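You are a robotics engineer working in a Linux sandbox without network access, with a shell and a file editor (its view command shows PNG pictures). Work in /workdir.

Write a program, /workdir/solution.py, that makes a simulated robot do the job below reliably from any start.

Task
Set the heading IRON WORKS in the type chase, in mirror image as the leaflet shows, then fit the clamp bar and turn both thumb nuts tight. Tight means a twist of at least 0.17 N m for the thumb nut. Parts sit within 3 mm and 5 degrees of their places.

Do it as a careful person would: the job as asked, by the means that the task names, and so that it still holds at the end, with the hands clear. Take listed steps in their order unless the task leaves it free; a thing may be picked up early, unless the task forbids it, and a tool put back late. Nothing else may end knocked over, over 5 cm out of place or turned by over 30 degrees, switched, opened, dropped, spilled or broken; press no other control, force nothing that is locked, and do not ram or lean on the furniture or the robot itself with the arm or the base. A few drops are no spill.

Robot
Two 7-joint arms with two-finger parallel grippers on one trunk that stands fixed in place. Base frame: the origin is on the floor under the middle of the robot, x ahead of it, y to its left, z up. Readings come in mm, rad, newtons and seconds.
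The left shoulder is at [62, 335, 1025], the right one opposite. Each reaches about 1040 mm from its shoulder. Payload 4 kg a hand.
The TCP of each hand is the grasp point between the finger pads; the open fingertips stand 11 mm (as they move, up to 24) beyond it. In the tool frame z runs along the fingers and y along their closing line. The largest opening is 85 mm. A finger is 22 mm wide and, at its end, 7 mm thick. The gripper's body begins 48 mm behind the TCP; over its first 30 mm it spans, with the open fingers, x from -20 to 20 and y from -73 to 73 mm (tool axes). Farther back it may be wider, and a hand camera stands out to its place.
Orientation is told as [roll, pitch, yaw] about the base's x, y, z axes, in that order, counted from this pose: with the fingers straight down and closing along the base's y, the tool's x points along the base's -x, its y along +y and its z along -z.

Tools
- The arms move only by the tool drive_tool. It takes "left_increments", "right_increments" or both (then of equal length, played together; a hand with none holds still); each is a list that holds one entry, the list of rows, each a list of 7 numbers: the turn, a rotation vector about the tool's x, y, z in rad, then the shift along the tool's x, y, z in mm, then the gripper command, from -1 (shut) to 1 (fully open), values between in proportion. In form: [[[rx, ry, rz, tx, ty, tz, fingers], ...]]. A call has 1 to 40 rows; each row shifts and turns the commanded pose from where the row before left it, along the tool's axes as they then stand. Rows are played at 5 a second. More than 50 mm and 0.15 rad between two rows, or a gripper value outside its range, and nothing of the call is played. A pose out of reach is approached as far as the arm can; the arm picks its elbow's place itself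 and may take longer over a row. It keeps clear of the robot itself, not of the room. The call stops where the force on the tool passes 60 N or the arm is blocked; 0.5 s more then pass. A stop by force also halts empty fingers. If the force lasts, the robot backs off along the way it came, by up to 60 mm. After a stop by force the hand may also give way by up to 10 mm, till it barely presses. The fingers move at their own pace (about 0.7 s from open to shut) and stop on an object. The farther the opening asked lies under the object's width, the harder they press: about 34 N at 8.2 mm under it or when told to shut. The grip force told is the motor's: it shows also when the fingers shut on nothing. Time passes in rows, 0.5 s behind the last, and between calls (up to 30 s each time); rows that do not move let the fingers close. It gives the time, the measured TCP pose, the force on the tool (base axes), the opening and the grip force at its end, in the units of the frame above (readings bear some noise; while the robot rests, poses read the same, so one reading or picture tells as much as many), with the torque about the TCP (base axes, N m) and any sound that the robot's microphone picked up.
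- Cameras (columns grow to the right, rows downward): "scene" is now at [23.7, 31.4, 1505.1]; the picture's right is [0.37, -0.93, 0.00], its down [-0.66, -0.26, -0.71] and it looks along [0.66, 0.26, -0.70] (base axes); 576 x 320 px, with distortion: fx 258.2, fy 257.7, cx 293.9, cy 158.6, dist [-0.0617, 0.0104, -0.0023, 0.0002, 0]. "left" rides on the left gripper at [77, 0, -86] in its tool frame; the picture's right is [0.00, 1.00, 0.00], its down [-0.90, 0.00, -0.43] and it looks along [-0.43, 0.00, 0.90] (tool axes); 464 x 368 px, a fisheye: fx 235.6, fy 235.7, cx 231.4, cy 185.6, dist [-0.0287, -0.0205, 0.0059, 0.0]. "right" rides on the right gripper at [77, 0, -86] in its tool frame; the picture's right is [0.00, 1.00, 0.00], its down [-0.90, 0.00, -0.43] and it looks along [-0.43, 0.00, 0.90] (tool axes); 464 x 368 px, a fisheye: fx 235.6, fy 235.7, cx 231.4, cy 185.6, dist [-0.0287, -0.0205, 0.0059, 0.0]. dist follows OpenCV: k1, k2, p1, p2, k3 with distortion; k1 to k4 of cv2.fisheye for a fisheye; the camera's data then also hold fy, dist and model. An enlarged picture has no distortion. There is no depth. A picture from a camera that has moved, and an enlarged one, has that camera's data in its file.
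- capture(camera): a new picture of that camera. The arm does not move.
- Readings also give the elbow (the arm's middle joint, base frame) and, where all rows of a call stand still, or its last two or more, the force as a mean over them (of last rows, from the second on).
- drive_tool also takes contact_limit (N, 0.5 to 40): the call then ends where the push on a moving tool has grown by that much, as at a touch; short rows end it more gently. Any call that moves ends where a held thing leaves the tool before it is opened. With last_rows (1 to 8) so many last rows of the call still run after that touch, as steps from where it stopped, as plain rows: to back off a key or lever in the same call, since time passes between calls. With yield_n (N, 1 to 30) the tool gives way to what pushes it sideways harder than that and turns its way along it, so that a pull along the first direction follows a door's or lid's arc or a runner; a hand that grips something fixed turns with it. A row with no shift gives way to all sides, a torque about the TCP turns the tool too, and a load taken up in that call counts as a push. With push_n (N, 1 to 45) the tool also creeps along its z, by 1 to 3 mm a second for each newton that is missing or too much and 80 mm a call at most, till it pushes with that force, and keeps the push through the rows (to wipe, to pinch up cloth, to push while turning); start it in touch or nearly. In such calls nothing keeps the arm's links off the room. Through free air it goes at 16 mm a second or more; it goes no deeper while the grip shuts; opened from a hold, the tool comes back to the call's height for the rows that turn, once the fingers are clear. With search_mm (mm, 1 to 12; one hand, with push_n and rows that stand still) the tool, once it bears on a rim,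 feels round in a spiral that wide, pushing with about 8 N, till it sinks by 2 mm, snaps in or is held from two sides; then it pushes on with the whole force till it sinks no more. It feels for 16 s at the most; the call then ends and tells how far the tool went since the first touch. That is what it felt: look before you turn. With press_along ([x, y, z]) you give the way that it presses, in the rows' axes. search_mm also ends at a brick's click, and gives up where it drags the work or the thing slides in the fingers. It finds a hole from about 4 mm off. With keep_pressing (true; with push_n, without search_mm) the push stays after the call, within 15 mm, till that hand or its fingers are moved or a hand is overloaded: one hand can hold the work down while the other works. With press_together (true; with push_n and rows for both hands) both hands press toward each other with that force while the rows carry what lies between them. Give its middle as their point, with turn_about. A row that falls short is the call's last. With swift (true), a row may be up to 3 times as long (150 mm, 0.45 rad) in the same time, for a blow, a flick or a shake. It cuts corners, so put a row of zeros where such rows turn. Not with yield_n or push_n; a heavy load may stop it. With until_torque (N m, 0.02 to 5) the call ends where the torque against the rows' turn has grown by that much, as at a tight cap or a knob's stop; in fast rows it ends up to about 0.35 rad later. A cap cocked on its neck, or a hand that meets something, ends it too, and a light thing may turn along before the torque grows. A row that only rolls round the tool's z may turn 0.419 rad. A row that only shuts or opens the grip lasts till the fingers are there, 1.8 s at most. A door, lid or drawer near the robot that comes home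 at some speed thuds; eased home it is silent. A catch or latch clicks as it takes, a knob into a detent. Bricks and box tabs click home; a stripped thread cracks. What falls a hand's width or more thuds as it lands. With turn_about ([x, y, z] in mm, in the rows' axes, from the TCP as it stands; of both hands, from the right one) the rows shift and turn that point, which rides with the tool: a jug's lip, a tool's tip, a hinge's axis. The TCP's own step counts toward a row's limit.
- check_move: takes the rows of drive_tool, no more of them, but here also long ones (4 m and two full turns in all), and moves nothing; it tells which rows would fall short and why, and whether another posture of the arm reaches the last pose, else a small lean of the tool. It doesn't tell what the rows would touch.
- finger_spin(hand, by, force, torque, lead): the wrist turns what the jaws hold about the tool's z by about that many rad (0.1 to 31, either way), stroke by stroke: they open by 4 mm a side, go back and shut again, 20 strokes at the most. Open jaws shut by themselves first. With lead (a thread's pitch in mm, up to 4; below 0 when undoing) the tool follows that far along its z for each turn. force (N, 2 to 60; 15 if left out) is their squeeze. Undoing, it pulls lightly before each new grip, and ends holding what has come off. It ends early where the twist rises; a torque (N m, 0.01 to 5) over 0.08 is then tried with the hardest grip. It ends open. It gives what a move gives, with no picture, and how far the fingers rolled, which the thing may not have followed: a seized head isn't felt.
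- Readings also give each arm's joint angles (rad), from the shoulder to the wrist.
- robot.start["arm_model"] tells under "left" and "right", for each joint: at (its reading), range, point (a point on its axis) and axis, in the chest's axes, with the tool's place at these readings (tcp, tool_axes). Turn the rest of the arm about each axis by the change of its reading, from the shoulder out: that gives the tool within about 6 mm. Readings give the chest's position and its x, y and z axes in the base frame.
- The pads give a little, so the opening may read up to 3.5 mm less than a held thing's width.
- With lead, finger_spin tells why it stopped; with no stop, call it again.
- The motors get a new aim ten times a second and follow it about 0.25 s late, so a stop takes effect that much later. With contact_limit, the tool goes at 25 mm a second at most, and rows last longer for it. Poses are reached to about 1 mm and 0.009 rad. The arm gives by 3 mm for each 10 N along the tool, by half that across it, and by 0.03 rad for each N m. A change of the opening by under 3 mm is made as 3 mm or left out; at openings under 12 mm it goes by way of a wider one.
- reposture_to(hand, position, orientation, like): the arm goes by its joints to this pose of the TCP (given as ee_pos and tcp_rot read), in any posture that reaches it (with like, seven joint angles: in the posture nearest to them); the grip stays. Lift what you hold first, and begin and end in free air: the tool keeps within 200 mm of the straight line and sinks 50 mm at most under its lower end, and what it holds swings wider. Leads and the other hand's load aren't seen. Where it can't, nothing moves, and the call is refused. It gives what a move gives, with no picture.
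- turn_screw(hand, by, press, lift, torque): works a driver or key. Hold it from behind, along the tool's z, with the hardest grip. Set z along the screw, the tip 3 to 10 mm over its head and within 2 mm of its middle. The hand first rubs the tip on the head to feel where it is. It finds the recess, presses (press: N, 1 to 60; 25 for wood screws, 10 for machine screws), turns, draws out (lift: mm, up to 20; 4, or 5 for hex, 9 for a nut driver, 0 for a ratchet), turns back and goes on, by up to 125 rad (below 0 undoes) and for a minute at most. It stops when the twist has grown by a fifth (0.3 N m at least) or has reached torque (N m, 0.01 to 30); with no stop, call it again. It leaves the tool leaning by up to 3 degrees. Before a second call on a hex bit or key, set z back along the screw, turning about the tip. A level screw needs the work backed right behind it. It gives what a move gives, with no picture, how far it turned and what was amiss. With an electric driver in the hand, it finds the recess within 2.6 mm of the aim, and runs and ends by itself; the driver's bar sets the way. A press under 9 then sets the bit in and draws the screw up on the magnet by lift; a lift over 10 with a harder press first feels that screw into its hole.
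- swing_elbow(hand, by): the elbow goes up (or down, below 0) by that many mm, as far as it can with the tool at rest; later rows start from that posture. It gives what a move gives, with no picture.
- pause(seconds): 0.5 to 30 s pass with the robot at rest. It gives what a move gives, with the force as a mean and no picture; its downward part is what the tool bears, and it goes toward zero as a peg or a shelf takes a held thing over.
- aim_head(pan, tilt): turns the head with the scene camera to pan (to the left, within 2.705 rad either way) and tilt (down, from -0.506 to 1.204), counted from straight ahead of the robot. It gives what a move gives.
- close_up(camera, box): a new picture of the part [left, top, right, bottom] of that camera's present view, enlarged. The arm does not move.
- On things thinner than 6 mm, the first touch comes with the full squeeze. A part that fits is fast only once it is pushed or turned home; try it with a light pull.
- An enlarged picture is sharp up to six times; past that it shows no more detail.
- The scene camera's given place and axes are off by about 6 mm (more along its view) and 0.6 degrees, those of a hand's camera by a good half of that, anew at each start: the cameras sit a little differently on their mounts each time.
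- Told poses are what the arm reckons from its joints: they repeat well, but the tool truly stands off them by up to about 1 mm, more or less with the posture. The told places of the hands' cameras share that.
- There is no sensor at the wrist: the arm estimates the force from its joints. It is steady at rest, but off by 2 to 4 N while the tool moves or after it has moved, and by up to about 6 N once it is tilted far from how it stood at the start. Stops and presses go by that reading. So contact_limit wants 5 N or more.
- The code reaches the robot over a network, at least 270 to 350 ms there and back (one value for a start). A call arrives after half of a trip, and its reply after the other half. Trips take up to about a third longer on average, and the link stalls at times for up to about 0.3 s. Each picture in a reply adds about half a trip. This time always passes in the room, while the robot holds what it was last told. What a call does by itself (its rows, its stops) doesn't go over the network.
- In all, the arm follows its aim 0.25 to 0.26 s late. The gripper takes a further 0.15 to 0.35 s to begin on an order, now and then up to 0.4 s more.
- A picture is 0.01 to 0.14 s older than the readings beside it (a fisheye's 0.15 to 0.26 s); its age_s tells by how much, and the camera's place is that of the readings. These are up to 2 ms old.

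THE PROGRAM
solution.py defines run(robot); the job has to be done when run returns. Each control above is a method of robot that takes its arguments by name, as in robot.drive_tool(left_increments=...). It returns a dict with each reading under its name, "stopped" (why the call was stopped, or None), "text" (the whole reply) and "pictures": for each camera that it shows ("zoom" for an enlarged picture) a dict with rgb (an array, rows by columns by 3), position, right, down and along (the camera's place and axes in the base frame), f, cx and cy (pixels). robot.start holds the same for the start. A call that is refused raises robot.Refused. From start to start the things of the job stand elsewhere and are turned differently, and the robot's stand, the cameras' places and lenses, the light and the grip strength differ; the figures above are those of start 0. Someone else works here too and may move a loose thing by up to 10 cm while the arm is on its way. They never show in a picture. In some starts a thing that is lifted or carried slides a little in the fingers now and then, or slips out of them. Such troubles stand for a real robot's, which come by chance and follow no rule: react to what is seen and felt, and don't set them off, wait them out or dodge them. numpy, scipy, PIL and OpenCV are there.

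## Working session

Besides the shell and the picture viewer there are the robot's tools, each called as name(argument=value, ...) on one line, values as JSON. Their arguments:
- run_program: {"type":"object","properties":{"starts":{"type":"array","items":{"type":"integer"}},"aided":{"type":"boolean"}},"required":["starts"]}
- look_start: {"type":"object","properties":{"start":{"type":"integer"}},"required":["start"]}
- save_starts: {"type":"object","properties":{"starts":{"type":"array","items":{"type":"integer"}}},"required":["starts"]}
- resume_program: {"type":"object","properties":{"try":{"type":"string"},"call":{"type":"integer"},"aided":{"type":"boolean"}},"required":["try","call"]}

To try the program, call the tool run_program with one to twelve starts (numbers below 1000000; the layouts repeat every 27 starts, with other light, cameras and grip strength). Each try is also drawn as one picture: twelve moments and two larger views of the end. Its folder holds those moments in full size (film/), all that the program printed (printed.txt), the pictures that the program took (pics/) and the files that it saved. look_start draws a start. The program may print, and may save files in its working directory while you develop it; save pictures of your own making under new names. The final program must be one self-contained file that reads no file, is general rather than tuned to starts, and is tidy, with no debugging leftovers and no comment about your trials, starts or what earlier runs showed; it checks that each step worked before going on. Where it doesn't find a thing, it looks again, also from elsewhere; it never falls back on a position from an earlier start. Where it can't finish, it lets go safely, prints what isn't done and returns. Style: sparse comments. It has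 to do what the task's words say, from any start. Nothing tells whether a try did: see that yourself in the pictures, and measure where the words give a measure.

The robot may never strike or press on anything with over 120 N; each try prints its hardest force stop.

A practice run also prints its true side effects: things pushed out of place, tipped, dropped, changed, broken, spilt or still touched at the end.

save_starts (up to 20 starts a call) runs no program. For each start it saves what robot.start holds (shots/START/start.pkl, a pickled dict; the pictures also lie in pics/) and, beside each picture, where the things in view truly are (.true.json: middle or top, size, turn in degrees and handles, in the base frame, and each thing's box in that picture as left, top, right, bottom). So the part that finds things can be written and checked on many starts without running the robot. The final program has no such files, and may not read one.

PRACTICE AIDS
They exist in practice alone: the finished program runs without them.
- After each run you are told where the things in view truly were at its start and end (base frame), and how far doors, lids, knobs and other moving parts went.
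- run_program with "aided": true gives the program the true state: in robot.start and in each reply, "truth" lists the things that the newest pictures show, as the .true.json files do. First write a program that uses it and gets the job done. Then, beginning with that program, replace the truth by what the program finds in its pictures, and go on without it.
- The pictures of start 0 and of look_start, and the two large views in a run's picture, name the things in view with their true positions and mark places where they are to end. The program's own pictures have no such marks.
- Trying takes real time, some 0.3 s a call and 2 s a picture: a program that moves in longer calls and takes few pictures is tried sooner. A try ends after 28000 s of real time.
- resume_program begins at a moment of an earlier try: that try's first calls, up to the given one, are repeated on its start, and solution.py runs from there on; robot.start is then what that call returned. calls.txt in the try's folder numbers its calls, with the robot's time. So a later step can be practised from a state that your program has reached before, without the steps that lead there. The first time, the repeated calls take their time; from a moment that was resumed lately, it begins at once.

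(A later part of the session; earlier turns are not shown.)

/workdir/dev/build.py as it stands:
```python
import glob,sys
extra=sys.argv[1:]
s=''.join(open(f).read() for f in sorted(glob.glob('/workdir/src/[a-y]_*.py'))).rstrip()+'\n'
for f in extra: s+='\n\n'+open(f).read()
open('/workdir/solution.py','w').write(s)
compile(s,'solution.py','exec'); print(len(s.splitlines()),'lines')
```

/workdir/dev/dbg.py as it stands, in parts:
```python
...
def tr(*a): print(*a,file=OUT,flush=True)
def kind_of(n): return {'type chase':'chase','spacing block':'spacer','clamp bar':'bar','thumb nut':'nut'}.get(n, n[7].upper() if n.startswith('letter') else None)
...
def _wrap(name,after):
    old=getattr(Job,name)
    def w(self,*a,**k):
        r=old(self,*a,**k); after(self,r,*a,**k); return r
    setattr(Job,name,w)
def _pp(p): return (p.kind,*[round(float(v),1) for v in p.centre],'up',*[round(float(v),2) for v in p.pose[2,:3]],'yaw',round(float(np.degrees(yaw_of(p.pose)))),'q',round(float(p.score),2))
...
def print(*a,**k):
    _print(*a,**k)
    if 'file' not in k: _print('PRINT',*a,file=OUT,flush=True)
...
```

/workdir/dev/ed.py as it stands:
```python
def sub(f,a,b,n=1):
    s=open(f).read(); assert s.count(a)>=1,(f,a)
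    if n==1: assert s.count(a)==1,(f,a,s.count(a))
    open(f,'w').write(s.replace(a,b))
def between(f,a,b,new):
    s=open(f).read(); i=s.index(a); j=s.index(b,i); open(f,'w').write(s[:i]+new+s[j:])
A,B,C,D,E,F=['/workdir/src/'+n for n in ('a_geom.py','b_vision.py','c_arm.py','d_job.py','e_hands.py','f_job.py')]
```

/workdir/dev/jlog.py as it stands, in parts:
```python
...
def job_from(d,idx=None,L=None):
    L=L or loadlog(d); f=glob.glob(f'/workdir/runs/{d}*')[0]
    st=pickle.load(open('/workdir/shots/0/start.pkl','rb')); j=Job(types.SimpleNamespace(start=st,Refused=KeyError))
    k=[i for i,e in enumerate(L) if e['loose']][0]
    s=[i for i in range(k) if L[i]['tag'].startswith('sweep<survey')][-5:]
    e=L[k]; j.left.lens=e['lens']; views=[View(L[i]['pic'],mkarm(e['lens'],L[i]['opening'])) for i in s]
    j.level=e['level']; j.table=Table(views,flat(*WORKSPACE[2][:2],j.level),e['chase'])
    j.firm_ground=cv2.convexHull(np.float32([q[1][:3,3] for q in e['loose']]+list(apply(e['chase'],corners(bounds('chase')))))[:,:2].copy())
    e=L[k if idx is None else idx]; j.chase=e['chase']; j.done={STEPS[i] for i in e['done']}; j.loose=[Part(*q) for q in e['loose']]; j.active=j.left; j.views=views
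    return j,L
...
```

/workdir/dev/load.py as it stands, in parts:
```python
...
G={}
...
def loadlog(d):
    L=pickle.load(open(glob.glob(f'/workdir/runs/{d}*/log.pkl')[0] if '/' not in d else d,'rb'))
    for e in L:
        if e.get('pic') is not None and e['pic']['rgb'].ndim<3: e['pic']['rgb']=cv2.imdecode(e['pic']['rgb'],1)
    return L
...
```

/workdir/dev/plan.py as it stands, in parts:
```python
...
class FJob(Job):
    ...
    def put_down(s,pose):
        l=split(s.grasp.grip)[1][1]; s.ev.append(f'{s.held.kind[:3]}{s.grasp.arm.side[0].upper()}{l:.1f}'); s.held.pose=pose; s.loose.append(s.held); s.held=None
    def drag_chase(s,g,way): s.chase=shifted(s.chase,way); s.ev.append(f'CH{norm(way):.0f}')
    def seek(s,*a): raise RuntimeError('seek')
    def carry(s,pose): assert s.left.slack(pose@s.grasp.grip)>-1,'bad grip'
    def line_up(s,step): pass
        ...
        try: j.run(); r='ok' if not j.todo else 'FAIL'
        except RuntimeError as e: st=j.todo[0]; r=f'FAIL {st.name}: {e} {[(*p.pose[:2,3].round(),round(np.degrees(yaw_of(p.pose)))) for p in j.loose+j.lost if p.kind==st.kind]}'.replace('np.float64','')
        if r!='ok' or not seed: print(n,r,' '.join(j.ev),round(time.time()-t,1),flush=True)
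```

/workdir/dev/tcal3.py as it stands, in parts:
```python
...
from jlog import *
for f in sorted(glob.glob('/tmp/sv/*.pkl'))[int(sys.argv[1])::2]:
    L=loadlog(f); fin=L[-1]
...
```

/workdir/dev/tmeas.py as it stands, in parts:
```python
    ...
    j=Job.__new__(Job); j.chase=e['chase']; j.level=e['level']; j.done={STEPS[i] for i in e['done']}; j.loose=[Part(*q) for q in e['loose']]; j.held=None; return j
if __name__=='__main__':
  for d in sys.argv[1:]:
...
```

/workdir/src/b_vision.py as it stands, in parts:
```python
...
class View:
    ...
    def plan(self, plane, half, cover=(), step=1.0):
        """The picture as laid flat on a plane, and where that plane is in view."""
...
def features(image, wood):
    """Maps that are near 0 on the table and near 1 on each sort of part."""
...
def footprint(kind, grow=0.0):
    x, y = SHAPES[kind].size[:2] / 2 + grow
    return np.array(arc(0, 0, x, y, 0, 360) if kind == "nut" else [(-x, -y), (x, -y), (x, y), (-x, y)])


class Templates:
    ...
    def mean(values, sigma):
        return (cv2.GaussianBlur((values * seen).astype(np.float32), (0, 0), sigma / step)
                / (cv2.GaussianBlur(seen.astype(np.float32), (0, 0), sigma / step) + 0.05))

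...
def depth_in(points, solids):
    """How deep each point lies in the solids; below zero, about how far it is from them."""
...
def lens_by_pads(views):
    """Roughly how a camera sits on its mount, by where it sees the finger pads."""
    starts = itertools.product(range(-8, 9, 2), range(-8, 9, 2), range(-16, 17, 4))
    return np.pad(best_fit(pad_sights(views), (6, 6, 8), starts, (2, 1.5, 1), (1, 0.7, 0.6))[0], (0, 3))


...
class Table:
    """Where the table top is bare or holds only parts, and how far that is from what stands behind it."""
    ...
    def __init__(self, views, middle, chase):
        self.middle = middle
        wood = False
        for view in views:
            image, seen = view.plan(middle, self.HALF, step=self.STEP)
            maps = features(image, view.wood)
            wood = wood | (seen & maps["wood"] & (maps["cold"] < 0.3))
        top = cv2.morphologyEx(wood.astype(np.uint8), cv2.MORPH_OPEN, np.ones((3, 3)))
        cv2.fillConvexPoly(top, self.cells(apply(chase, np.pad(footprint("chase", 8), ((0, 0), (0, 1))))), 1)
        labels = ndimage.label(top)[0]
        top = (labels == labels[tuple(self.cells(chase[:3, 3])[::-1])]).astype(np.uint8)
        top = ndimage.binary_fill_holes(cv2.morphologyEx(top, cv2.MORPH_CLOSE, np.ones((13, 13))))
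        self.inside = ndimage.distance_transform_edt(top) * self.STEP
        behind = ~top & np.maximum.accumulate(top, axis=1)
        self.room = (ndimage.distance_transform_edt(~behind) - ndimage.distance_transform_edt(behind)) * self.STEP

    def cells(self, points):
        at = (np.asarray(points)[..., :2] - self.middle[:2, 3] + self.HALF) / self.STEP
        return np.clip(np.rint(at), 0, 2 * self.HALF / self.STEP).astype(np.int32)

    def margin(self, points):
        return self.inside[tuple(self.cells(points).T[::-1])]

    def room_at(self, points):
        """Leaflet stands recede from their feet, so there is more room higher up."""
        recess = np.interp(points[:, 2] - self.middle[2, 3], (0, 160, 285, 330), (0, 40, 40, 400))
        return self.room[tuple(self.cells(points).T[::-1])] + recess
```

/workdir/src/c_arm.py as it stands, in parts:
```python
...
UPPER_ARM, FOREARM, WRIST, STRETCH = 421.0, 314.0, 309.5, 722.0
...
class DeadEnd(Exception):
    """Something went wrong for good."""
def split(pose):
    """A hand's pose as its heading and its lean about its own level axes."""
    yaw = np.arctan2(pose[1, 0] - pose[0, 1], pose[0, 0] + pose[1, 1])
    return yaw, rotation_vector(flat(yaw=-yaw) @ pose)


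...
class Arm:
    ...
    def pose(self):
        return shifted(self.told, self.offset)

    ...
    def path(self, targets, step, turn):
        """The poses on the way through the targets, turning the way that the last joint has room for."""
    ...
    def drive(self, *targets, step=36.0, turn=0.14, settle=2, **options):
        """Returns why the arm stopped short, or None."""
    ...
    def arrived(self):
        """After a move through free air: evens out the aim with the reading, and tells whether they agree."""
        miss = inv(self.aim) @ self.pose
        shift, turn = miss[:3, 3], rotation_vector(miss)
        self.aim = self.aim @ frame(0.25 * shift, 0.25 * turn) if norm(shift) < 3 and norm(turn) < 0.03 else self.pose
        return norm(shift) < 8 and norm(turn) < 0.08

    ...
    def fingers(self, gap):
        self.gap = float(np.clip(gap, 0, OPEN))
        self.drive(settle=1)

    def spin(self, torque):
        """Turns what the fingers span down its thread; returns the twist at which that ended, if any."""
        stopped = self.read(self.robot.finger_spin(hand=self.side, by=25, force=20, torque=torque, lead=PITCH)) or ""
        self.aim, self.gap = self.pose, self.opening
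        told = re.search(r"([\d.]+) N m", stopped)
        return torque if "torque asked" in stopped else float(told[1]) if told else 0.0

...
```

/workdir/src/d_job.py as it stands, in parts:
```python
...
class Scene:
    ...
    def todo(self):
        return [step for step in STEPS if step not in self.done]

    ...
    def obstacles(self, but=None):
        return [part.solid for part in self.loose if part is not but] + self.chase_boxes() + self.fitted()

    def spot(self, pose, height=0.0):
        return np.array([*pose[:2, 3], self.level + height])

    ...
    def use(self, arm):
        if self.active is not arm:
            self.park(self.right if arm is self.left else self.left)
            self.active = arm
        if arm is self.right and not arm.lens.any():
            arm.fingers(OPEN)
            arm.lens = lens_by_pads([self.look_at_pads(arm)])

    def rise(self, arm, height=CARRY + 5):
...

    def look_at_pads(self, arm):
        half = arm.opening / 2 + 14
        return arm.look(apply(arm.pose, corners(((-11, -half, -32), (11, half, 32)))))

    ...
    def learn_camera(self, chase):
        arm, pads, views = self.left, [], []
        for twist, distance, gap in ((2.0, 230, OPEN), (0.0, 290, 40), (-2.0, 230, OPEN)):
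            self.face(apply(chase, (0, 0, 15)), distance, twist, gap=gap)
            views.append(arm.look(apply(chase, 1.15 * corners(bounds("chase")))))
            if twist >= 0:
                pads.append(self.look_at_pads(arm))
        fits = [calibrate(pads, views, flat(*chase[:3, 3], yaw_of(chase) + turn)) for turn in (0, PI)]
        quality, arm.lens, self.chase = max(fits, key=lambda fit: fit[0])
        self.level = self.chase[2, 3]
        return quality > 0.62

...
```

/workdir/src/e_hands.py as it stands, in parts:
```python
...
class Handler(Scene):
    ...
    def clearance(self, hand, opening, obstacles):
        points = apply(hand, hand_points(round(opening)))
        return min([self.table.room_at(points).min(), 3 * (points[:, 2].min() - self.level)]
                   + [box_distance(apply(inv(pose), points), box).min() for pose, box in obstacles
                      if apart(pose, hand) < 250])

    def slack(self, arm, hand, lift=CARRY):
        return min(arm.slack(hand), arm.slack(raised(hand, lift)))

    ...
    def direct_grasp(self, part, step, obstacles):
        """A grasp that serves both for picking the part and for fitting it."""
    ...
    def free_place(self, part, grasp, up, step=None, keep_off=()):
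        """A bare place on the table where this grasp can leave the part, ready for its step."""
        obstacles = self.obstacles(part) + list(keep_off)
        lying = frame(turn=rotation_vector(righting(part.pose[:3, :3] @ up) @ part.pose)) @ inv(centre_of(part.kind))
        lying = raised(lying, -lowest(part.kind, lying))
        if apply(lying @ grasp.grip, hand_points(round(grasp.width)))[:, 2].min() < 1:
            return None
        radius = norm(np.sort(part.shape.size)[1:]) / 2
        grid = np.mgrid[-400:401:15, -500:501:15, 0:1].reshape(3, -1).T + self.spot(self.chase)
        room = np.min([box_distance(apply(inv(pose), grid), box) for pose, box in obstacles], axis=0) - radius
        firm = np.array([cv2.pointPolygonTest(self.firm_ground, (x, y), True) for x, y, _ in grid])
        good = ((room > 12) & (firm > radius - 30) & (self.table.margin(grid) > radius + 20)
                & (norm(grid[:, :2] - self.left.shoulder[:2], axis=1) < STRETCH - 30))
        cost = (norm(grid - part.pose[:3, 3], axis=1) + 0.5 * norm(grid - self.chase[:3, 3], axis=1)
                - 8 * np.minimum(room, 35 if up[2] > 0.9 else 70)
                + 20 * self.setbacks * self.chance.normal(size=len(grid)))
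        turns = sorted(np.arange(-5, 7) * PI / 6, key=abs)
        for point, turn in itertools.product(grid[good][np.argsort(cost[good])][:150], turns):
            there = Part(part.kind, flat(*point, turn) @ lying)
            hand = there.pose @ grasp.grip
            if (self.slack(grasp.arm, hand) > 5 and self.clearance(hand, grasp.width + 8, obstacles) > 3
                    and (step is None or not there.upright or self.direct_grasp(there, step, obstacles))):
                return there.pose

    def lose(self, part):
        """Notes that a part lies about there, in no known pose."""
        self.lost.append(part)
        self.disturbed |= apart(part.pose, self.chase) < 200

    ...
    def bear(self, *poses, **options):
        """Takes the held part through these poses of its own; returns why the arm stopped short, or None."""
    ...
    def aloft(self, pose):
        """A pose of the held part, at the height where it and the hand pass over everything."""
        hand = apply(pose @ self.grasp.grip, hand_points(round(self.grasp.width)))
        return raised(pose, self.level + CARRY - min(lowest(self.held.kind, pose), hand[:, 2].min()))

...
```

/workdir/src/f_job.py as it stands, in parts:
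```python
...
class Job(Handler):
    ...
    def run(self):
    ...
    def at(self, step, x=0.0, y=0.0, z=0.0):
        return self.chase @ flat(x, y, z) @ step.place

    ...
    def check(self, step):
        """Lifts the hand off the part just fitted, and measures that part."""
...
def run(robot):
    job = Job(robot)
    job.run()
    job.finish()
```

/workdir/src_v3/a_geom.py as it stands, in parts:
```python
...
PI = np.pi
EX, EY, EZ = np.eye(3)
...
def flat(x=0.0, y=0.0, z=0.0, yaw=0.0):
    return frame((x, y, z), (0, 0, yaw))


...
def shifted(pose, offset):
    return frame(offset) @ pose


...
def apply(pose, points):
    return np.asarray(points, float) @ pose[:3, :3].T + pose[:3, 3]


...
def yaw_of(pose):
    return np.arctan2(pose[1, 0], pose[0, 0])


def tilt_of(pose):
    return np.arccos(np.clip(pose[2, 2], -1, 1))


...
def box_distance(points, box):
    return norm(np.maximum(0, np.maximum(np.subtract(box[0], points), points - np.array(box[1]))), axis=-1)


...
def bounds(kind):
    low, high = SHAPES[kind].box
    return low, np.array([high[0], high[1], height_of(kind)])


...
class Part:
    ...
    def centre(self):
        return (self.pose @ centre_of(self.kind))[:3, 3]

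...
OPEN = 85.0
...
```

```bash
cd /workdir; cat > /tmp/p.py <<'EOF'
import sys; sys.path.insert(0,'dev')
from ed import *
sub(D,'''            arm.fingers(OPEN)
            arm.lens = lens_by_pads([self.look_at_pads(arm)])
''','''            arm.lens = lens_by_pads([self.look_at_pads(arm, gap) for gap in (40, OPEN)])
''')
sub(D,'''    def look_at_pads(self, arm):
''','''    def look_at_pads(self, arm, gap):
        arm.fingers(gap)
''')
sub(D,"pads.append(self.look_at_pads(arm))","pads.append(self.look_at_pads(arm, gap))")
between(B,"        wood = False\n","        self.inside =",'''        wood, glares = False, []
        for view in views:
            image, seen = view.plan(middle, self.HALF, step=self.STEP)
            maps = features(image, view.wood)
            wood = wood | (seen & maps["wood"] & (maps["cold"] < 0.3))
            change = np.max([ndimage.morphological_gradient(m, 3) for m in (maps["cold"], np.log(image.mean(2) + 20))], 0)
            glares.append(seen & (maps["cold"] < 0.6) & (change < 0.15) & (image[..., 0] > 0.9 * view.wood[0]))
        top = cv2.morphologyEx(wood.astype(np.uint8), cv2.MORPH_OPEN, np.ones((3, 3)))
        cv2.fillConvexPoly(top, self.cells(apply(chase, np.pad(footprint("chase", 8), ((0, 0), (0, 1))))), 1)
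        labels = ndimage.label(top)[0]
        top = labels == labels[tuple(self.cells(chase[:3, 3])[::-1])]
        # Glare is as pale as the floor, but no edge parts it from the wood.
        for glare in glares:
            seeds = ndimage.binary_erosion(top & wood & glare, iterations=2)
            top |= ndimage.binary_dilation(ndimage.binary_propagation(seeds, mask=glare))
        top = ndimage.binary_fill_holes(cv2.morphologyEx(top.astype(np.uint8), cv2.MORPH_CLOSE, np.ones((13, 13))))
''')
sub(E,"        return min([self.table.room_at(points).min(), 3 * (points[:, 2].min() - self.level)]\n",
 "        daring = np.clip(3 * self.setbacks - 3, 0, 12)\n        return min([self.table.room_at(points).min() + daring, 3 * (points[:, 2].min() - self.level)]\n")
between(E,"        radius = norm(np.sort(part.shape.size)[1:]) / 2\n","    def lose(self",'''        reach = STRETCH + WRIST * np.sin(tilt_of(lying @ grasp.grip))
        half = np.sort(part.shape.size)[1] / 2
        grid = np.mgrid[-400:401:15, -500:501:15, 0:1].reshape(3, -1).T + self.spot(self.chase)
        room = np.min([box_distance(apply(inv(pose), grid), box) for pose, box in obstacles], axis=0) - half
        firm = np.array([cv2.pointPolygonTest(self.firm_ground, (x, y), True) for x, y, _ in grid])
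        good = ((room > 12) & (firm > -15 - 5 * self.setbacks) & (self.table.margin(grid) > half + 20)
                & (norm(grid[:, :2] - self.left.shoulder[:2], axis=1) < STRETCH - 10)
                & (norm(grid[:, :2] - grasp.arm.shoulder[:2], axis=1) < reach))
        cost = (norm(grid - part.pose[:3, 3], axis=1) + 0.5 * norm(grid - self.chase[:3, 3], axis=1)
                - 8 * np.minimum(room, 42 if up[2] > 0.9 and half < 20 else 75)
                + 20 * self.setbacks * self.chance.normal(size=len(grid)))
        outline = part.shape.samples[:, :3]
        turns = sorted(np.arange(-5, 7) * PI / 6, key=abs)
        for point, turn in itertools.product(grid[good][np.argsort(cost[good])][:150], turns):
            there = Part(part.kind, flat(*point, turn) @ lying)
            hand, edges = there.pose @ grasp.grip, apply(there.pose, outline)
            if (self.slack(grasp.arm, hand) > 5 and self.table.margin(edges).min() > 18
                    and self.clearance(hand, grasp.width + 8, obstacles) > 3 and depth_in(edges, obstacles).max() < -10
                    and (step is None or not there.upright or self.direct_grasp(there, step, obstacles))):
                return there.pose

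''')
EOF
python /tmp/p.py; cat > dev/plan2.py <<'EOF'
import sys; sys.path.insert(0,'dev')
from jlog import *
import os
def base(f):
    c=f.replace('/sv/','/sj/')
    if not os.path.exists(c):
        os.makedirs('/tmp/sj',exist_ok=True); d=f[8:-4]; j,L=job_from(d,L=loadlog(f))
        full=pickle.load(open(f'/workdir/runs/{d}/log.pkl','rb')); e=[q for q in full if 'survey' not in q['tag']][0]
        pickle.dump((j.table.__dict__,j.firm_ground,j.level,e['chase'],e['loose']),open(c,'wb'))
    return pickle.load(open(c,'rb'))
ST=pickle.load(open('/workdir/shots/0/start.pkl','rb'))
class FJob(Job):
    def __init__(s,f,rng=None,p=.3):
        Job.__init__(s,types.SimpleNamespace(start=ST,Refused=KeyError)); td,s.firm_ground,s.level,s.chase,loose=base(f)
        t=s.table=Table.__new__(Table); t.__dict__.update(td); s.loose=[Part(*q) for q in loose]; s.ev=[]; s.active=s.left; s.rng=rng; s.moved=[]; s.p=p
    def move(s,p):
        rng=s.rng
        for _ in range(20):
            a=rng.uniform(0,2*PI); q=flat(*(p.pose[:2,3]+rng.uniform(30,100)*np.array([np.cos(a),np.sin(a)])),s.level,yaw_of(p.pose)+rng.uniform(-.5,.5))
            E=apply(q,p.shape.samples[:,:3])
            if s.table.margin(E).min()>6 and depth_in(E,s.obstacles(p)).max()<-4 and depth_in(q[:3,3][None]+5*EZ,s.obstacles(p)).max()<-4 and all(depth_in(o.centre[None],[(q,bounds(p.kind))]).max()<0 for o in s.loose if o is not p): p.pose=q; s.ev.append('~'+p.kind[:3]); return True
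    def recheck(s,part,g):
        s.active=g.arm
        if s.rng is not None and part not in s.moved:
            s.moved.append(part)
            if s.rng.random()<s.p and s.move(part): return False
        return True
    def pick(s,part,g): s.loose.remove(part); s.held,s.grasp=part,g
    def put_down(s,pose):
        l=split(s.grasp.grip)[1][1]; s.ev.append(f'{s.held.kind[:3]}{s.grasp.arm.side[0].upper()}{l:.1f}'); s.held.pose=pose; s.loose.append(s.held); s.held=None
    def drag_chase(s,g,way): s.chase=shifted(s.chase,way); s.ev.append(f'CH{norm(way):.0f}')
    def seek(s,kind,near=None):
        if s.lost and s.lost[0].pose is near: s.loose.append(s.lost[0]); s.ev.append('!')
        elif near is None: raise RuntimeError('seek')
    def carry(s,pose): assert s.left.slack(pose@s.grasp.grip)>-1,'bad grip'
    def line_up(s,step): pass
    def inspect_hold(s): pass
    def take_stock(s): s.disturbed=False
    def fit_block(s,step): s.held=None
    fit_bar=fit_nut=fit_block
    def survey(s): pass
G['print']=lambda *a:None
if __name__=='__main__':
    F=sorted(glob.glob('/tmp/sv/*.pkl'))
    for seed in map(int,sys.argv[1].split(',')):
      for n,f in enumerate(F):
        if sys.argv[2:] and not any(f.endswith(f'start{a}.pkl') for a in sys.argv[2:]): continue
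        j=FJob(f,np.random.default_rng(seed*100+n) if seed else None); t=time.time()
        try: j.run(); r='ok' if not j.todo else 'FAIL'
        except RuntimeError as e: r='FAILseek'
        if j.todo: st=j.todo[0]; r+=f' {st.name} {[(*p.pose[:2,3].round(),round(np.degrees(yaw_of(p.pose)))) for p in j.loose+j.lost if p.kind==st.kind]}'.replace('np.float64','')
        if r!='ok' or not seed or '!' in j.ev: print(seed,f[8:-4],r,' '.join(j.ev),round(time.time()-t,1),flush=True)
EOF
export OMP_NUM_THREADS=1 OPENBLAS_NUM_THREADS=1; rm -rf /tmp/sj; time python dev/plan2.py 0
```

```text
0 016_start37 ok spaL0.0 IL0.0 CH66 WL0.2 barL-0.1 nutR0.0 7.8
0 016_start52 FAILseek N in line 1 [] spaL0.0 IL0.0 CH66 4.6
0 017_start118 ok spaL0.0 IL0.0 CH62 spaL0.0 WL0.2 barL-0.1 nutR0.0 8.1
0 017_start120 ok CH46 WR0.0 OR0.0 RL0.0 SL0.2 barL0.1 nutR0.3 6.7
0 017_start125 ok KL0.0 CH58 NL0.1 spaL0.4 OL0.2 barR-0.1 5.3
0 017_start133 ok spaL0.0 IL0.0 CH66 WL0.2 OR0.1 KL0.0 barR0.0 5.3
0 018_start108 ok IL0.2 spaR0.0 WL-0.4 OR0.0 RL0.4 4.6
0 018_start109 ok CH14 OL0.3 OL0.1 SL0.2 barL0.0 nutR0.0 3.9
0 018_start110 ok CH10 OL0.1 OR0.1 KL0.3 1.9
0 018_start112 ok NL0.2 WL0.3 OL0.3 SL0.0 barL0.0 nutL0.1 5.1
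0 018_start113 ok CH14 spaL0.4 OR0.0 nutL0.2 3.2
0 018_start114 ok IL0.2 spaL0.4 RL0.3 barR0.0 2.4
0 024_start111 ok spaL0.3 WL0.4 KL0.1 nutR0.0 4.0
0 024_start115 ok SL0.0 OL0.0 CH34 RL0.2 2.6
0 024_start116 ok NL0.0 CH30 WR0.1 SL0.1 nutL0.2 4.6
0 024_start117 ok NL0.2 WL-0.2 OL0.1 barR0.0 2.5
0 024_start119 ok IL0.2 spaL0.2 WR0.2 OL0.1 nutR0.0 3.4
0 024_start160 ok spaL0.0 IL0.0 CH66 WL0.2 OR0.1 KL0.0 barR0.0 4.9
0 025_start121 ok CH18 KR0.2 SL0.3 barL-0.1 2.4
0 025_start122 ok WL0.0 CH38 spaL0.2 barR0.0 nutR0.1 4.5
0 025_start123 ok CH14 OL0.2 KL0.3 nutL0.1 2.7
0 025_start124 ok RL0.2 nutL0.1 1.8
0 025_start126 ok IL0.0 OL0.1 OR0.0 KR0.0 nutR0.1 nutL0.3 6.9
0 025_start127 ok barR0.2 nutR0.1 2.8
0 025_start128 ok KL0.0 CH46 spaL0.3 spaL0.2 WL0.3 barR0.0 5.2
0 025_start129 ok NL0.4 WR0.0 OL0.1 nutL0.2 3.8
0 025_start130 ok CH10 NL0.1 WL0.4 OL0.2 KL0.3 barL-0.1 3.1
0 025_start131 ok CH22 spaL0.1 barR-0.1 nutL0.1 3.2
0 025_start132 ok spaL0.4 RL0.0 KL0.5 barR0.0 nutR0.0 4.1
0 025_start134 ok CH38 spaL0.2 IL0.3 spaL0.0 nutL0.3 3.6
real	2m14.395s
user	2m13.641s
sys	0m0.892s
```

```bash
cd /workdir; rm /tmp/sv/016_start52.pkl; export OMP_NUM_THREADS=1 OPENBLAS_NUM_THREADS=1; timeout 560 python dev/plan2.py 1,2 > /tmp/o0 2>&1 & timeout 560 python dev/plan2.py 3,4 > /tmp/o1 2>&1; wait; cat /tmp/o0 /tmp/o1
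```

```text
2 018_start113 FAIL I in line 1 [((786.0), (531.0), 109)] CH14 ~spa ~I ! ! ! ! ! ! ! ! ! 11.0
2 024_start116 FAIL clamp bar [((787.0), (30.0), 176)] NL0.0 CH30 WR0.1 ~O SL0.1 ~bar nutL0.2 ! ! ! ! ! ! ! ! ! 16.6
2 025_start121 FAIL clamp bar [((791.0), (-34.0), -166)] CH18 ~K KR-0.5 SL0.3 ~bar ! ! ! ! ! ! ! ! ! 20.8
```

```bash
cd /workdir; cat > dev/drop.py <<'EOF'
_rng=None; _dropped=set(); _carry=Job.carry; _in_fit=[None]
_fit=Job.fit
def _f(self,step):
    _in_fit[0]=step; tr('STEP',step.name); _fit(self,step)
Job.fit=_f
def _truth(j,kind):
    r=j.robot.capture(camera='scene'); r2=j.robot.capture(camera='left'); T={}
    for t in (r.get('truth') or [])+(r2.get('truth') or []):
        if kind_of(t['name'])==kind: T[tuple(t['centre'])]=(t['centre'],'in chase',apply(inv(j.chase),t['centre']).round(1).tolist(),t['yaw'],'tilt',t['tilt'])
    tr('TRUTH',kind,list(T.values()))
def _c(self,pose):
    global _rng
    step=_in_fit[0]
    if _rng is None: _rng=np.random.default_rng(int(abs(self.chase[0,3]*1000))%100000)
    if sys._getframe(1).f_code.co_name=='fit' and step not in _dropped and _rng.random()<DROP_P:
        _dropped.add(step); arm=self.grasp.arm; part=self.held
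        mode=_rng.random()
        if mode<.35: _carry(self,pose); tr('DROP hover',step.name); g=arm.gap; arm.fingers(self.grasp.width+3)
        else:
            d=(part.pose[:3,3]-pose[:3,3])*[1,1,0]; d=apply(flat(yaw=_rng.normal()*.6),d/norm(d)); r=_rng.uniform(0,45)
            p0=shifted(pose@flat(yaw=_rng.normal()*.2),d*(r+60)); p1=shifted(p0,-d*70)
            if arm.slack(self.aloft(p0)@self.grasp.grip)<0 or self.room(self.aloft(p0)@self.grasp.grip)<5: d=-d; p0=shifted(pose,d*(r+60)); p1=shifted(p0,-d*70)
            _carry(self,p0); tr('DROP moving',step.name,r); g=arm.gap; arm.gap=self.grasp.width+3; arm.drive(self.aloft(p1)@self.grasp.grip,step=24.,settle=1)
        arm.fingers(g)
        try: self.bear(settle=1)
        finally: _truth(self,part.kind)
    _carry(self,pose)
Job.carry=_c
_l=Job.locate
def _loc(self,kind,*a):
    r=_l(self,kind,*a); _truth(self,kind); return r
Job.locate=_loc
_wrap('pick',lambda j,r,p,g:tr('PICKED',_pp(p),g.arm.side,g.width,split(p.pose@g.grip)[1]))
DROP_P=.75
def _rd(self,step):
    self.left.spin(.3); self.done.add(step); raise DeadEnd('test ends')
EOF
cat >> dev/drop.py <<'EOF'
def _fn(self,step):
    self.bear(self.at(step, z=14), settle=1); self.left.arrived(); self.bear(self.at(step, z=5), contact_limit=6, step=2.0)
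    self.held=None; self.left.spin(.3); self.check(step)
Job.fit_nut=_fn
EOF
python dev/build.py dev/dbg.py dev/drop.py
```

```text
2030 lines
```

run_program(starts=[124,119,127,111], aided=true)

```text
start 124: the program crashed; ended at 101 s after 34 calls; force stops 0; side effects: none; picture: runs/026_start124/film.png
truly, at the start (base frame, mm): type chase middle [691.0, 238.0, 755.0], turned -97.0 degrees; spacing block middle [551.0, -27.0, 749.0], turned 157.0 degrees; letter i block middle [627.0, 546.0, 752.0], turned -137.0 degrees; letter r block middle [813.0, 311.0, 752.0], turned 97.0 degrees; letter o block middle [556.0, 127.0, 752.0], turned -84.0 degrees; letter n block middle [604.0, 466.0, 752.0], turned 151.0 degrees; spacing block middle [733.0, 484.0, 749.0], turned -158.0 degrees; letter w block middle [572.0, 226.0, 752.0], turned 107.0 degrees; letter o block middle [669.0, 394.0, 752.0], turned -22.0 degrees; letter r block middle [760.0, 397.0, 752.0], turned -32.0 degrees; letter k block middle [583.0, 295.0, 752.0], turned 28.0 degrees; letter s block middle [536.0, 475.0, 752.0], turned -15.0 degrees; clamp bar middle [580.0, -152.0, 745.0], turned 167.0 degrees; thumb nut middle [633.0, 89.0, 746.0], turned -20.0 degrees; thumb nut middle [694.0, -33.0, 746.0], turned -128.0 degrees; letter e block middle [690.0, 560.0, 752.0], turned -90.0 degrees
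truly, at the end (base frame, mm): type chase middle [691.0, 238.0, 755.0], turned -97.0 degrees; spacing block middle [551.0, -27.0, 749.0], turned 157.0 degrees; letter i block middle [627.0, 546.0, 752.0], turned -137.0 degrees; letter r block middle [813.0, 311.0, 752.0], turned 97.0 degrees; letter o block middle [556.0, 127.0, 752.0], turned -84.0 degrees; letter n block middle [604.0, 466.0, 752.0], turned 151.0 degrees; spacing block middle [659.0, 199.0, 765.0], turned 81.0 degrees; letter w block middle [572.0, 226.0, 752.0], turned 107.0 degrees; letter o block middle [669.0, 394.0, 752.0], turned -22.0 degrees; letter r block middle [760.0, 397.0, 752.0], turned -32.0 degrees; letter k block middle [583.0, 295.0, 752.0], turned 28.0 degrees; letter s block middle [536.0, 475.0, 752.0], turned -15.0 degrees; clamp bar middle [580.0, -152.0, 745.0], turned 167.0 degrees; thumb nut middle [633.0, 89.0, 746.0], turned -20.0 degrees; thumb nut middle [694.0, -33.0, 746.0], turned -128.0 degrees; slide leaflet middle [956.0, 25.0, 873.0], turned 90.0 degrees
Traceback (most recent call last):
  File "solution.py", line 2015, in _c
    try: self.bear(settle=1)
         ~~~~~~~~~^^^^^^^^^^
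  File "solution.py", line 1475, in bear
    raise Trouble("it slipped out of the fingers")
<run_path>.Trouble: it slipped out of the fingers

During handling of the above exception, another exception occurred:

Traceback (most recent call last):
  File "solution.py", line 1987, in run
    try: _run(Spy(robot))
         ~~~~^^^^^^^^^^^^
  File "solution.py", line 1935, in run
    job.run()
    ~~~~~~~^^
  File "solution.py", line 1611, in run
    self.fit(step)
    ~~~~~~~~^^^^^^
  File "solution.py", line 1994, in _f
    _in_fit[0]=step; tr('STEP',step.name); _fit(self,step)
                                           ~~~~^^^^^^^^^^^
  File "solution.py", line 1772, in fit
    self.carry(self.chase @ step.place)
    ~~~~~~~~~~^^^^^^^^^^^^^^^^^^^^^^^^^
  File "solution.py", line 2016, in _c
    finally: _truth(self,part.kind)
             ~~~~~~^^^^^^^^^^^^^^^^
  File "solution.py", line 1997, in _truth
    r=j.robot.capture(camera='scene'); r2=j.robot.capture(camera='left'); T={}
  File "solution.py", line 1961, in f
    tr(s.n,tag,h[0],'t',r['clock'],r[h+'_ee_pos'],'F',r[h+'_ft_force'],'op',r[h+'_opening'],'q7',round(r[h+'_joint angles'][6],1),(r['stopped'] or '')[:70],*snd,*[f'{q}={r[q]}' for q in ('fingers rolled','strokes') if q in r])
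                        ~^^^^^^^^^
KeyError: 'clock'

start 119: the program crashed; ended at 145 s after 60 calls; force stops 0; side effects: none; picture: runs/026_start119/film.png
truly, at the start (base frame, mm): type chase middle [666.0, 256.0, 755.0], turned 102.0 degrees; spacing block middle [795.0, 129.0, 749.0], turned 52.0 degrees; letter i block middle [809.0, 380.0, 752.0], turned 84.0 degrees; letter r block middle [640.0, 606.0, 752.0], turned -70.0 degrees; letter o block middle [782.0, 237.0, 752.0], turned 151.0 degrees; letter n block middle [636.0, 513.0, 752.0], turned -85.0 degrees; spacing block middle [590.0, 621.0, 749.0], turned -165.0 degrees; letter w block middle [776.0, -87.0, 752.0], turned 81.0 degrees; letter o block middle [732.0, 428.0, 752.0], turned 67.0 degrees; letter r block middle [547.0, 477.0, 752.0], turned 83.0 degrees; letter k block middle [552.0, 101.0, 752.0], turned -43.0 degrees; letter s block middle [723.0, 482.0, 752.0], turned 73.0 degrees; clamp bar middle [642.0, 4.0, 745.0], turned 14.0 degrees; thumb nut middle [649.0, -115.0, 746.0], turned 60.0 degrees; thumb nut middle [553.0, 34.0, 746.0], turned 128.0 degrees; letter e block middle [690.0, 560.0, 752.0], turned -90.0 degrees
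truly, at the end (base frame, mm): type chase middle [666.0, 256.0, 755.0], turned 102.0 degrees; spacing block middle [795.0, 129.0, 749.0], turned 52.0 degrees; letter i block middle [686.0, 350.0, 773.0], turned 105.0 degrees; letter r block middle [640.0, 606.0, 752.0], turned -70.0 degrees; letter o block middle [782.0, 237.0, 752.0], turned 151.0 degrees; letter n block middle [636.0, 513.0, 752.0], turned -85.0 degrees; spacing block middle [628.0, 326.0, 759.0], turned -78.0 degrees; letter w block middle [776.0, -87.0, 752.0], turned 81.0 degrees; letter o block middle [732.0, 428.0, 752.0], turned 67.0 degrees; letter r block middle [547.0, 477.0, 752.0], turned 83.0 degrees; letter k block middle [552.0, 101.0, 752.0], turned -43.0 degrees; letter s block middle [723.0, 482.0, 752.0], turned 73.0 degrees; clamp bar middle [642.0, 4.0, 745.0], turned 14.0 degrees; thumb nut middle [649.0, -115.0, 746.0], turned 60.0 degrees; thumb nut middle [553.0, 34.0, 746.0], turned 128.0 degrees; letter e block middle [690.0, 560.0, 752.0], turned -90.0 degrees
Traceback (most recent call last):
  File "solution.py", line 2015, in _c
    try: self.bear(settle=1)
         ~~~~~~~~~^^^^^^^^^^
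  File "solution.py", line 1475, in bear
    raise Trouble("it slipped out of the fingers")
<run_path>.Trouble: it slipped out of the fingers

During handling of the above exception, another exception occurred:

Traceback (most recent call last):
  File "solution.py", line 1987, in run
    try: _run(Spy(robot))
         ~~~~^^^^^^^^^^^^
  File "solution.py", line 1935, in run
    job.run()
    ~~~~~~~^^
  File "solution.py", line 1611, in run
    self.fit(step)
    ~~~~~~~~^^^^^^
  File "solution.py", line 1994, in _f
    _in_fit[0]=step; tr('STEP',step.name); _fit(self,step)
                                           ~~~~^^^^^^^^^^^
  File "solution.py", line 1772, in fit
    self.carry(self.chase @ step.place)
    ~~~~~~~~~~^^^^^^^^^^^^^^^^^^^^^^^^^
  File "solution.py", line 2016, in _c
    finally: _truth(self,part.kind)
             ~~~~~~^^^^^^^^^^^^^^^^
  File "solution.py", line 1997, in _truth
    r=j.robot.capture(camera='scene'); r2=j.robot.capture(camera='left'); T={}
  File "solution.py", line 1961, in f
    tr(s.n,tag,h[0],'t',r['clock'],r[h+'_ee_pos'],'F',r[h+'_ft_force'],'op',r[h+'_opening'],'q7',round(r[h+'_joint angles'][6],1),(r['stopped'] or '')[:70],*snd,*[f'{q}={r[q]}' for q in ('fingers rolled','strokes') if q in r])
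                        ~^^^^^^^^^
KeyError: 'clock'

start 127: the program crashed; ended at 98 s after 34 calls; force stops 0; side effects: none; picture: runs/026_start127/film.png
truly, at the start (base frame, mm): type chase middle [643.0, 242.0, 755.0], turned -154.0 degrees; spacing block middle [661.0, 63.0, 749.0], turned -75.0 degrees; letter i block middle [716.0, 408.0, 752.0], turned -33.0 degrees; letter r block middle [637.0, 383.0, 752.0], turned -90.0 degrees; letter o block middle [571.0, 115.0, 752.0], turned 77.0 degrees; letter n block middle [635.0, 541.0, 752.0], turned 98.0 degrees; spacing block middle [738.0, 506.0, 749.0], turned -38.0 degrees; letter w block middle [648.0, -47.0, 752.0], turned -13.0 degrees; letter o block middle [718.0, 456.0, 752.0], turned -74.0 degrees; letter r block middle [668.0, 660.0, 752.0], turned 138.0 degrees; letter k block middle [721.0, 98.0, 752.0], turned 18.0 degrees; letter s block middle [562.0, 412.0, 752.0], turned 84.0 degrees; clamp bar middle [771.0, 1.0, 745.0], turned 117.0 degrees; thumb nut middle [772.0, -110.0, 746.0], turned -71.0 degrees; thumb nut middle [661.0, 3.0, 746.0], turned 18.0 degrees; letter e block middle [690.0, 610.0, 752.0], turned -90.0 degrees
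truly, at the end (base frame, mm): type chase middle [643.0, 242.0, 755.0], turned -154.0 degrees; spacing block middle [661.0, 63.0, 749.0], turned -75.0 degrees; letter i block middle [716.0, 408.0, 752.0], turned -33.0 degrees; letter r block middle [637.0, 383.0, 752.0], turned -90.0 degrees; letter o block middle [571.0, 115.0, 752.0], turned 77.0 degrees; letter n block middle [635.0, 541.0, 752.0], turned 98.0 degrees; spacing block middle [587.0, 189.0, 765.0], turned 30.0 degrees; letter w block middle [648.0, -47.0, 752.0], turned -13.0 degrees; letter o block middle [718.0, 456.0, 752.0], turned -74.0 degrees; letter r block middle [668.0, 660.0, 752.0], turned 138.0 degrees; letter k block middle [721.0, 98.0, 752.0], turned 18.0 degrees; letter s block middle [562.0, 412.0, 752.0], turned 84.0 degrees; clamp bar middle [771.0, 1.0, 745.0], turned 117.0 degrees; thumb nut middle [772.0, -110.0, 746.0], turned -71.0 degrees; thumb nut middle [661.0, 3.0, 746.0], turned 18.0 degrees; slide leaflet middle [956.0, 75.0, 873.0], turned 90.0 degrees
Traceback (most recent call last):
  File "solution.py", line 2015, in _c
    try: self.bear(settle=1)
         ~~~~~~~~~^^^^^^^^^^
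  File "solution.py", line 1475, in bear
    raise Trouble("it slipped out of the fingers")
<run_path>.Trouble: it slipped out of the fingers

During handling of the above exception, another exception occurred:

Traceback (most recent call last):
  File "solution.py", line 1987, in run
    try: _run(Spy(robot))
         ~~~~^^^^^^^^^^^^
  File "solution.py", line 1935, in run
    job.run()
    ~~~~~~~^^
  File "solution.py", line 1611, in run
    self.fit(step)
    ~~~~~~~~^^^^^^
  File "solution.py", line 1994, in _f
    _in_fit[0]=step; tr('STEP',step.name); _fit(self,step)
                                           ~~~~^^^^^^^^^^^
  File "solution.py", line 1772, in fit
    self.carry(self.chase @ step.place)
    ~~~~~~~~~~^^^^^^^^^^^^^^^^^^^^^^^^^
  File "solution.py", line 2016, in _c
    finally: _truth(self,part.kind)
             ~~~~~~^^^^^^^^^^^^^^^^
  File "solution.py", line 1997, in _truth
    r=j.robot.capture(camera='scene'); r2=j.robot.capture(camera='left'); T={}
  File "solution.py", line 1961, in f
    tr(s.n,tag,h[0],'t',r['clock'],r[h+'_ee_pos'],'F',r[h+'_ft_force'],'op',r[h+'_opening'],'q7',round(r[h+'_joint angles'][6],1),(r['stopped'] or '')[:70],*snd,*[f'{q}={r[q]}' for q in ('fingers rolled','strokes') if q in r])
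                        ~^^^^^^^^^
KeyError: 'clock'

start 111: the program crashed; ended at 106 s after 34 calls; force stops 0; side effects: none; picture: runs/026_start111/film.png
truly, at the start (base frame, mm): type chase middle [720.0, 246.0, 755.0], turned -90.0 degrees; spacing block middle [625.0, 349.0, 749.0], turned 125.0 degrees; letter i block middle [715.0, 402.0, 752.0], turned 106.0 degrees; letter r block middle [679.0, 447.0, 752.0], turned 83.0 degrees; letter o block middle [556.0, -5.0, 752.0], turned 124.0 degrees; letter n block middle [677.0, 611.0, 752.0], turned -66.0 degrees; spacing block middle [818.0, 415.0, 749.0], turned -98.0 degrees; letter w block middle [821.0, 231.0, 752.0], turned 66.0 degrees; letter o block middle [552.0, 317.0, 752.0], turned 20.0 degrees; letter r block middle [564.0, 375.0, 752.0], turned 111.0 degrees; letter k block middle [746.0, 101.0, 752.0], turned 61.0 degrees; letter s block middle [754.0, 455.0, 752.0], turned -6.0 degrees; clamp bar middle [662.0, -6.0, 745.0], turned 152.0 degrees; thumb nut middle [637.0, 100.0, 746.0], turned 39.0 degrees; thumb nut middle [671.0, -183.0, 746.0], turned -166.0 degrees; letter e block middle [690.0, 560.0, 752.0], turned -90.0 degrees
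truly, at the end (base frame, mm): type chase middle [720.0, 246.0, 755.0], turned -90.0 degrees; spacing block middle [704.0, 201.0, 766.0], turned -90.0 degrees; letter i block middle [715.0, 402.0, 752.0], turned 106.0 degrees; letter r block middle [679.0, 447.0, 752.0], turned 83.0 degrees; letter o block middle [556.0, -5.0, 752.0], turned 124.0 degrees; letter n block middle [677.0, 611.0, 752.0], turned -66.0 degrees; spacing block middle [818.0, 415.0, 749.0], turned -98.0 degrees; letter w block middle [821.0, 231.0, 752.0], turned 66.0 degrees; letter o block middle [552.0, 317.0, 752.0], turned 20.0 degrees; letter r block middle [564.0, 375.0, 752.0], turned 111.0 degrees; letter k block middle [746.0, 101.0, 752.0], turned 61.0 degrees; letter s block middle [754.0, 455.0, 752.0], turned -6.0 degrees; clamp bar middle [662.0, -6.0, 745.0], turned 152.0 degrees; thumb nut middle [637.0, 100.0, 746.0], turned 39.0 degrees; thumb nut middle [671.0, -183.0, 746.0], turned -166.0 degrees; slide leaflet middle [956.0, 25.0, 873.0], turned 90.0 degrees
Traceback (most recent call last):
  File "solution.py", line 2015, in _c
    try: self.bear(settle=1)
         ~~~~~~~~~^^^^^^^^^^
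  File "solution.py", line 1475, in bear
    raise Trouble("it slipped out of the fingers")
<run_path>.Trouble: it slipped out of the fingers

During handling of the above exception, another exception occurred:

Traceback (most recent call last):
  File "solution.py", line 1987, in run
    try: _run(Spy(robot))
         ~~~~^^^^^^^^^^^^
  File "solution.py", line 1935, in run
    job.run()
    ~~~~~~~^^
  File "solution.py", line 1611, in run
    self.fit(step)
    ~~~~~~~~^^^^^^
  File "solution.py", line 1994, in _f
    _in_fit[0]=step; tr('STEP',step.name); _fit(self,step)
                                           ~~~~^^^^^^^^^^^
  File "solution.py", line 1772, in fit
    self.carry(self.chase @ step.place)
    ~~~~~~~~~~^^^^^^^^^^^^^^^^^^^^^^^^^
  File "solution.py", line 2016, in _c
    finally: _truth(self,part.kind)
             ~~~~~~^^^^^^^^^^^^^^^^
  File "solution.py", line 1997, in _truth
    r=j.robot.capture(camera='scene'); r2=j.robot.capture(camera='left'); T={}
  File "solution.py", line 1961, in f
    tr(s.n,tag,h[0],'t',r['clock'],r[h+'_ee_pos'],'F',r[h+'_ft_force'],'op',r[h+'_opening'],'q7',round(r[h+'_joint angles'][6],1),(r['stopped'] or '')[:70],*snd,*[f'{q}={r[q]}' for q in ('fingers rolled','strokes') if q in r])
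                        ~^^^^^^^^^
KeyError: 'clock'
```

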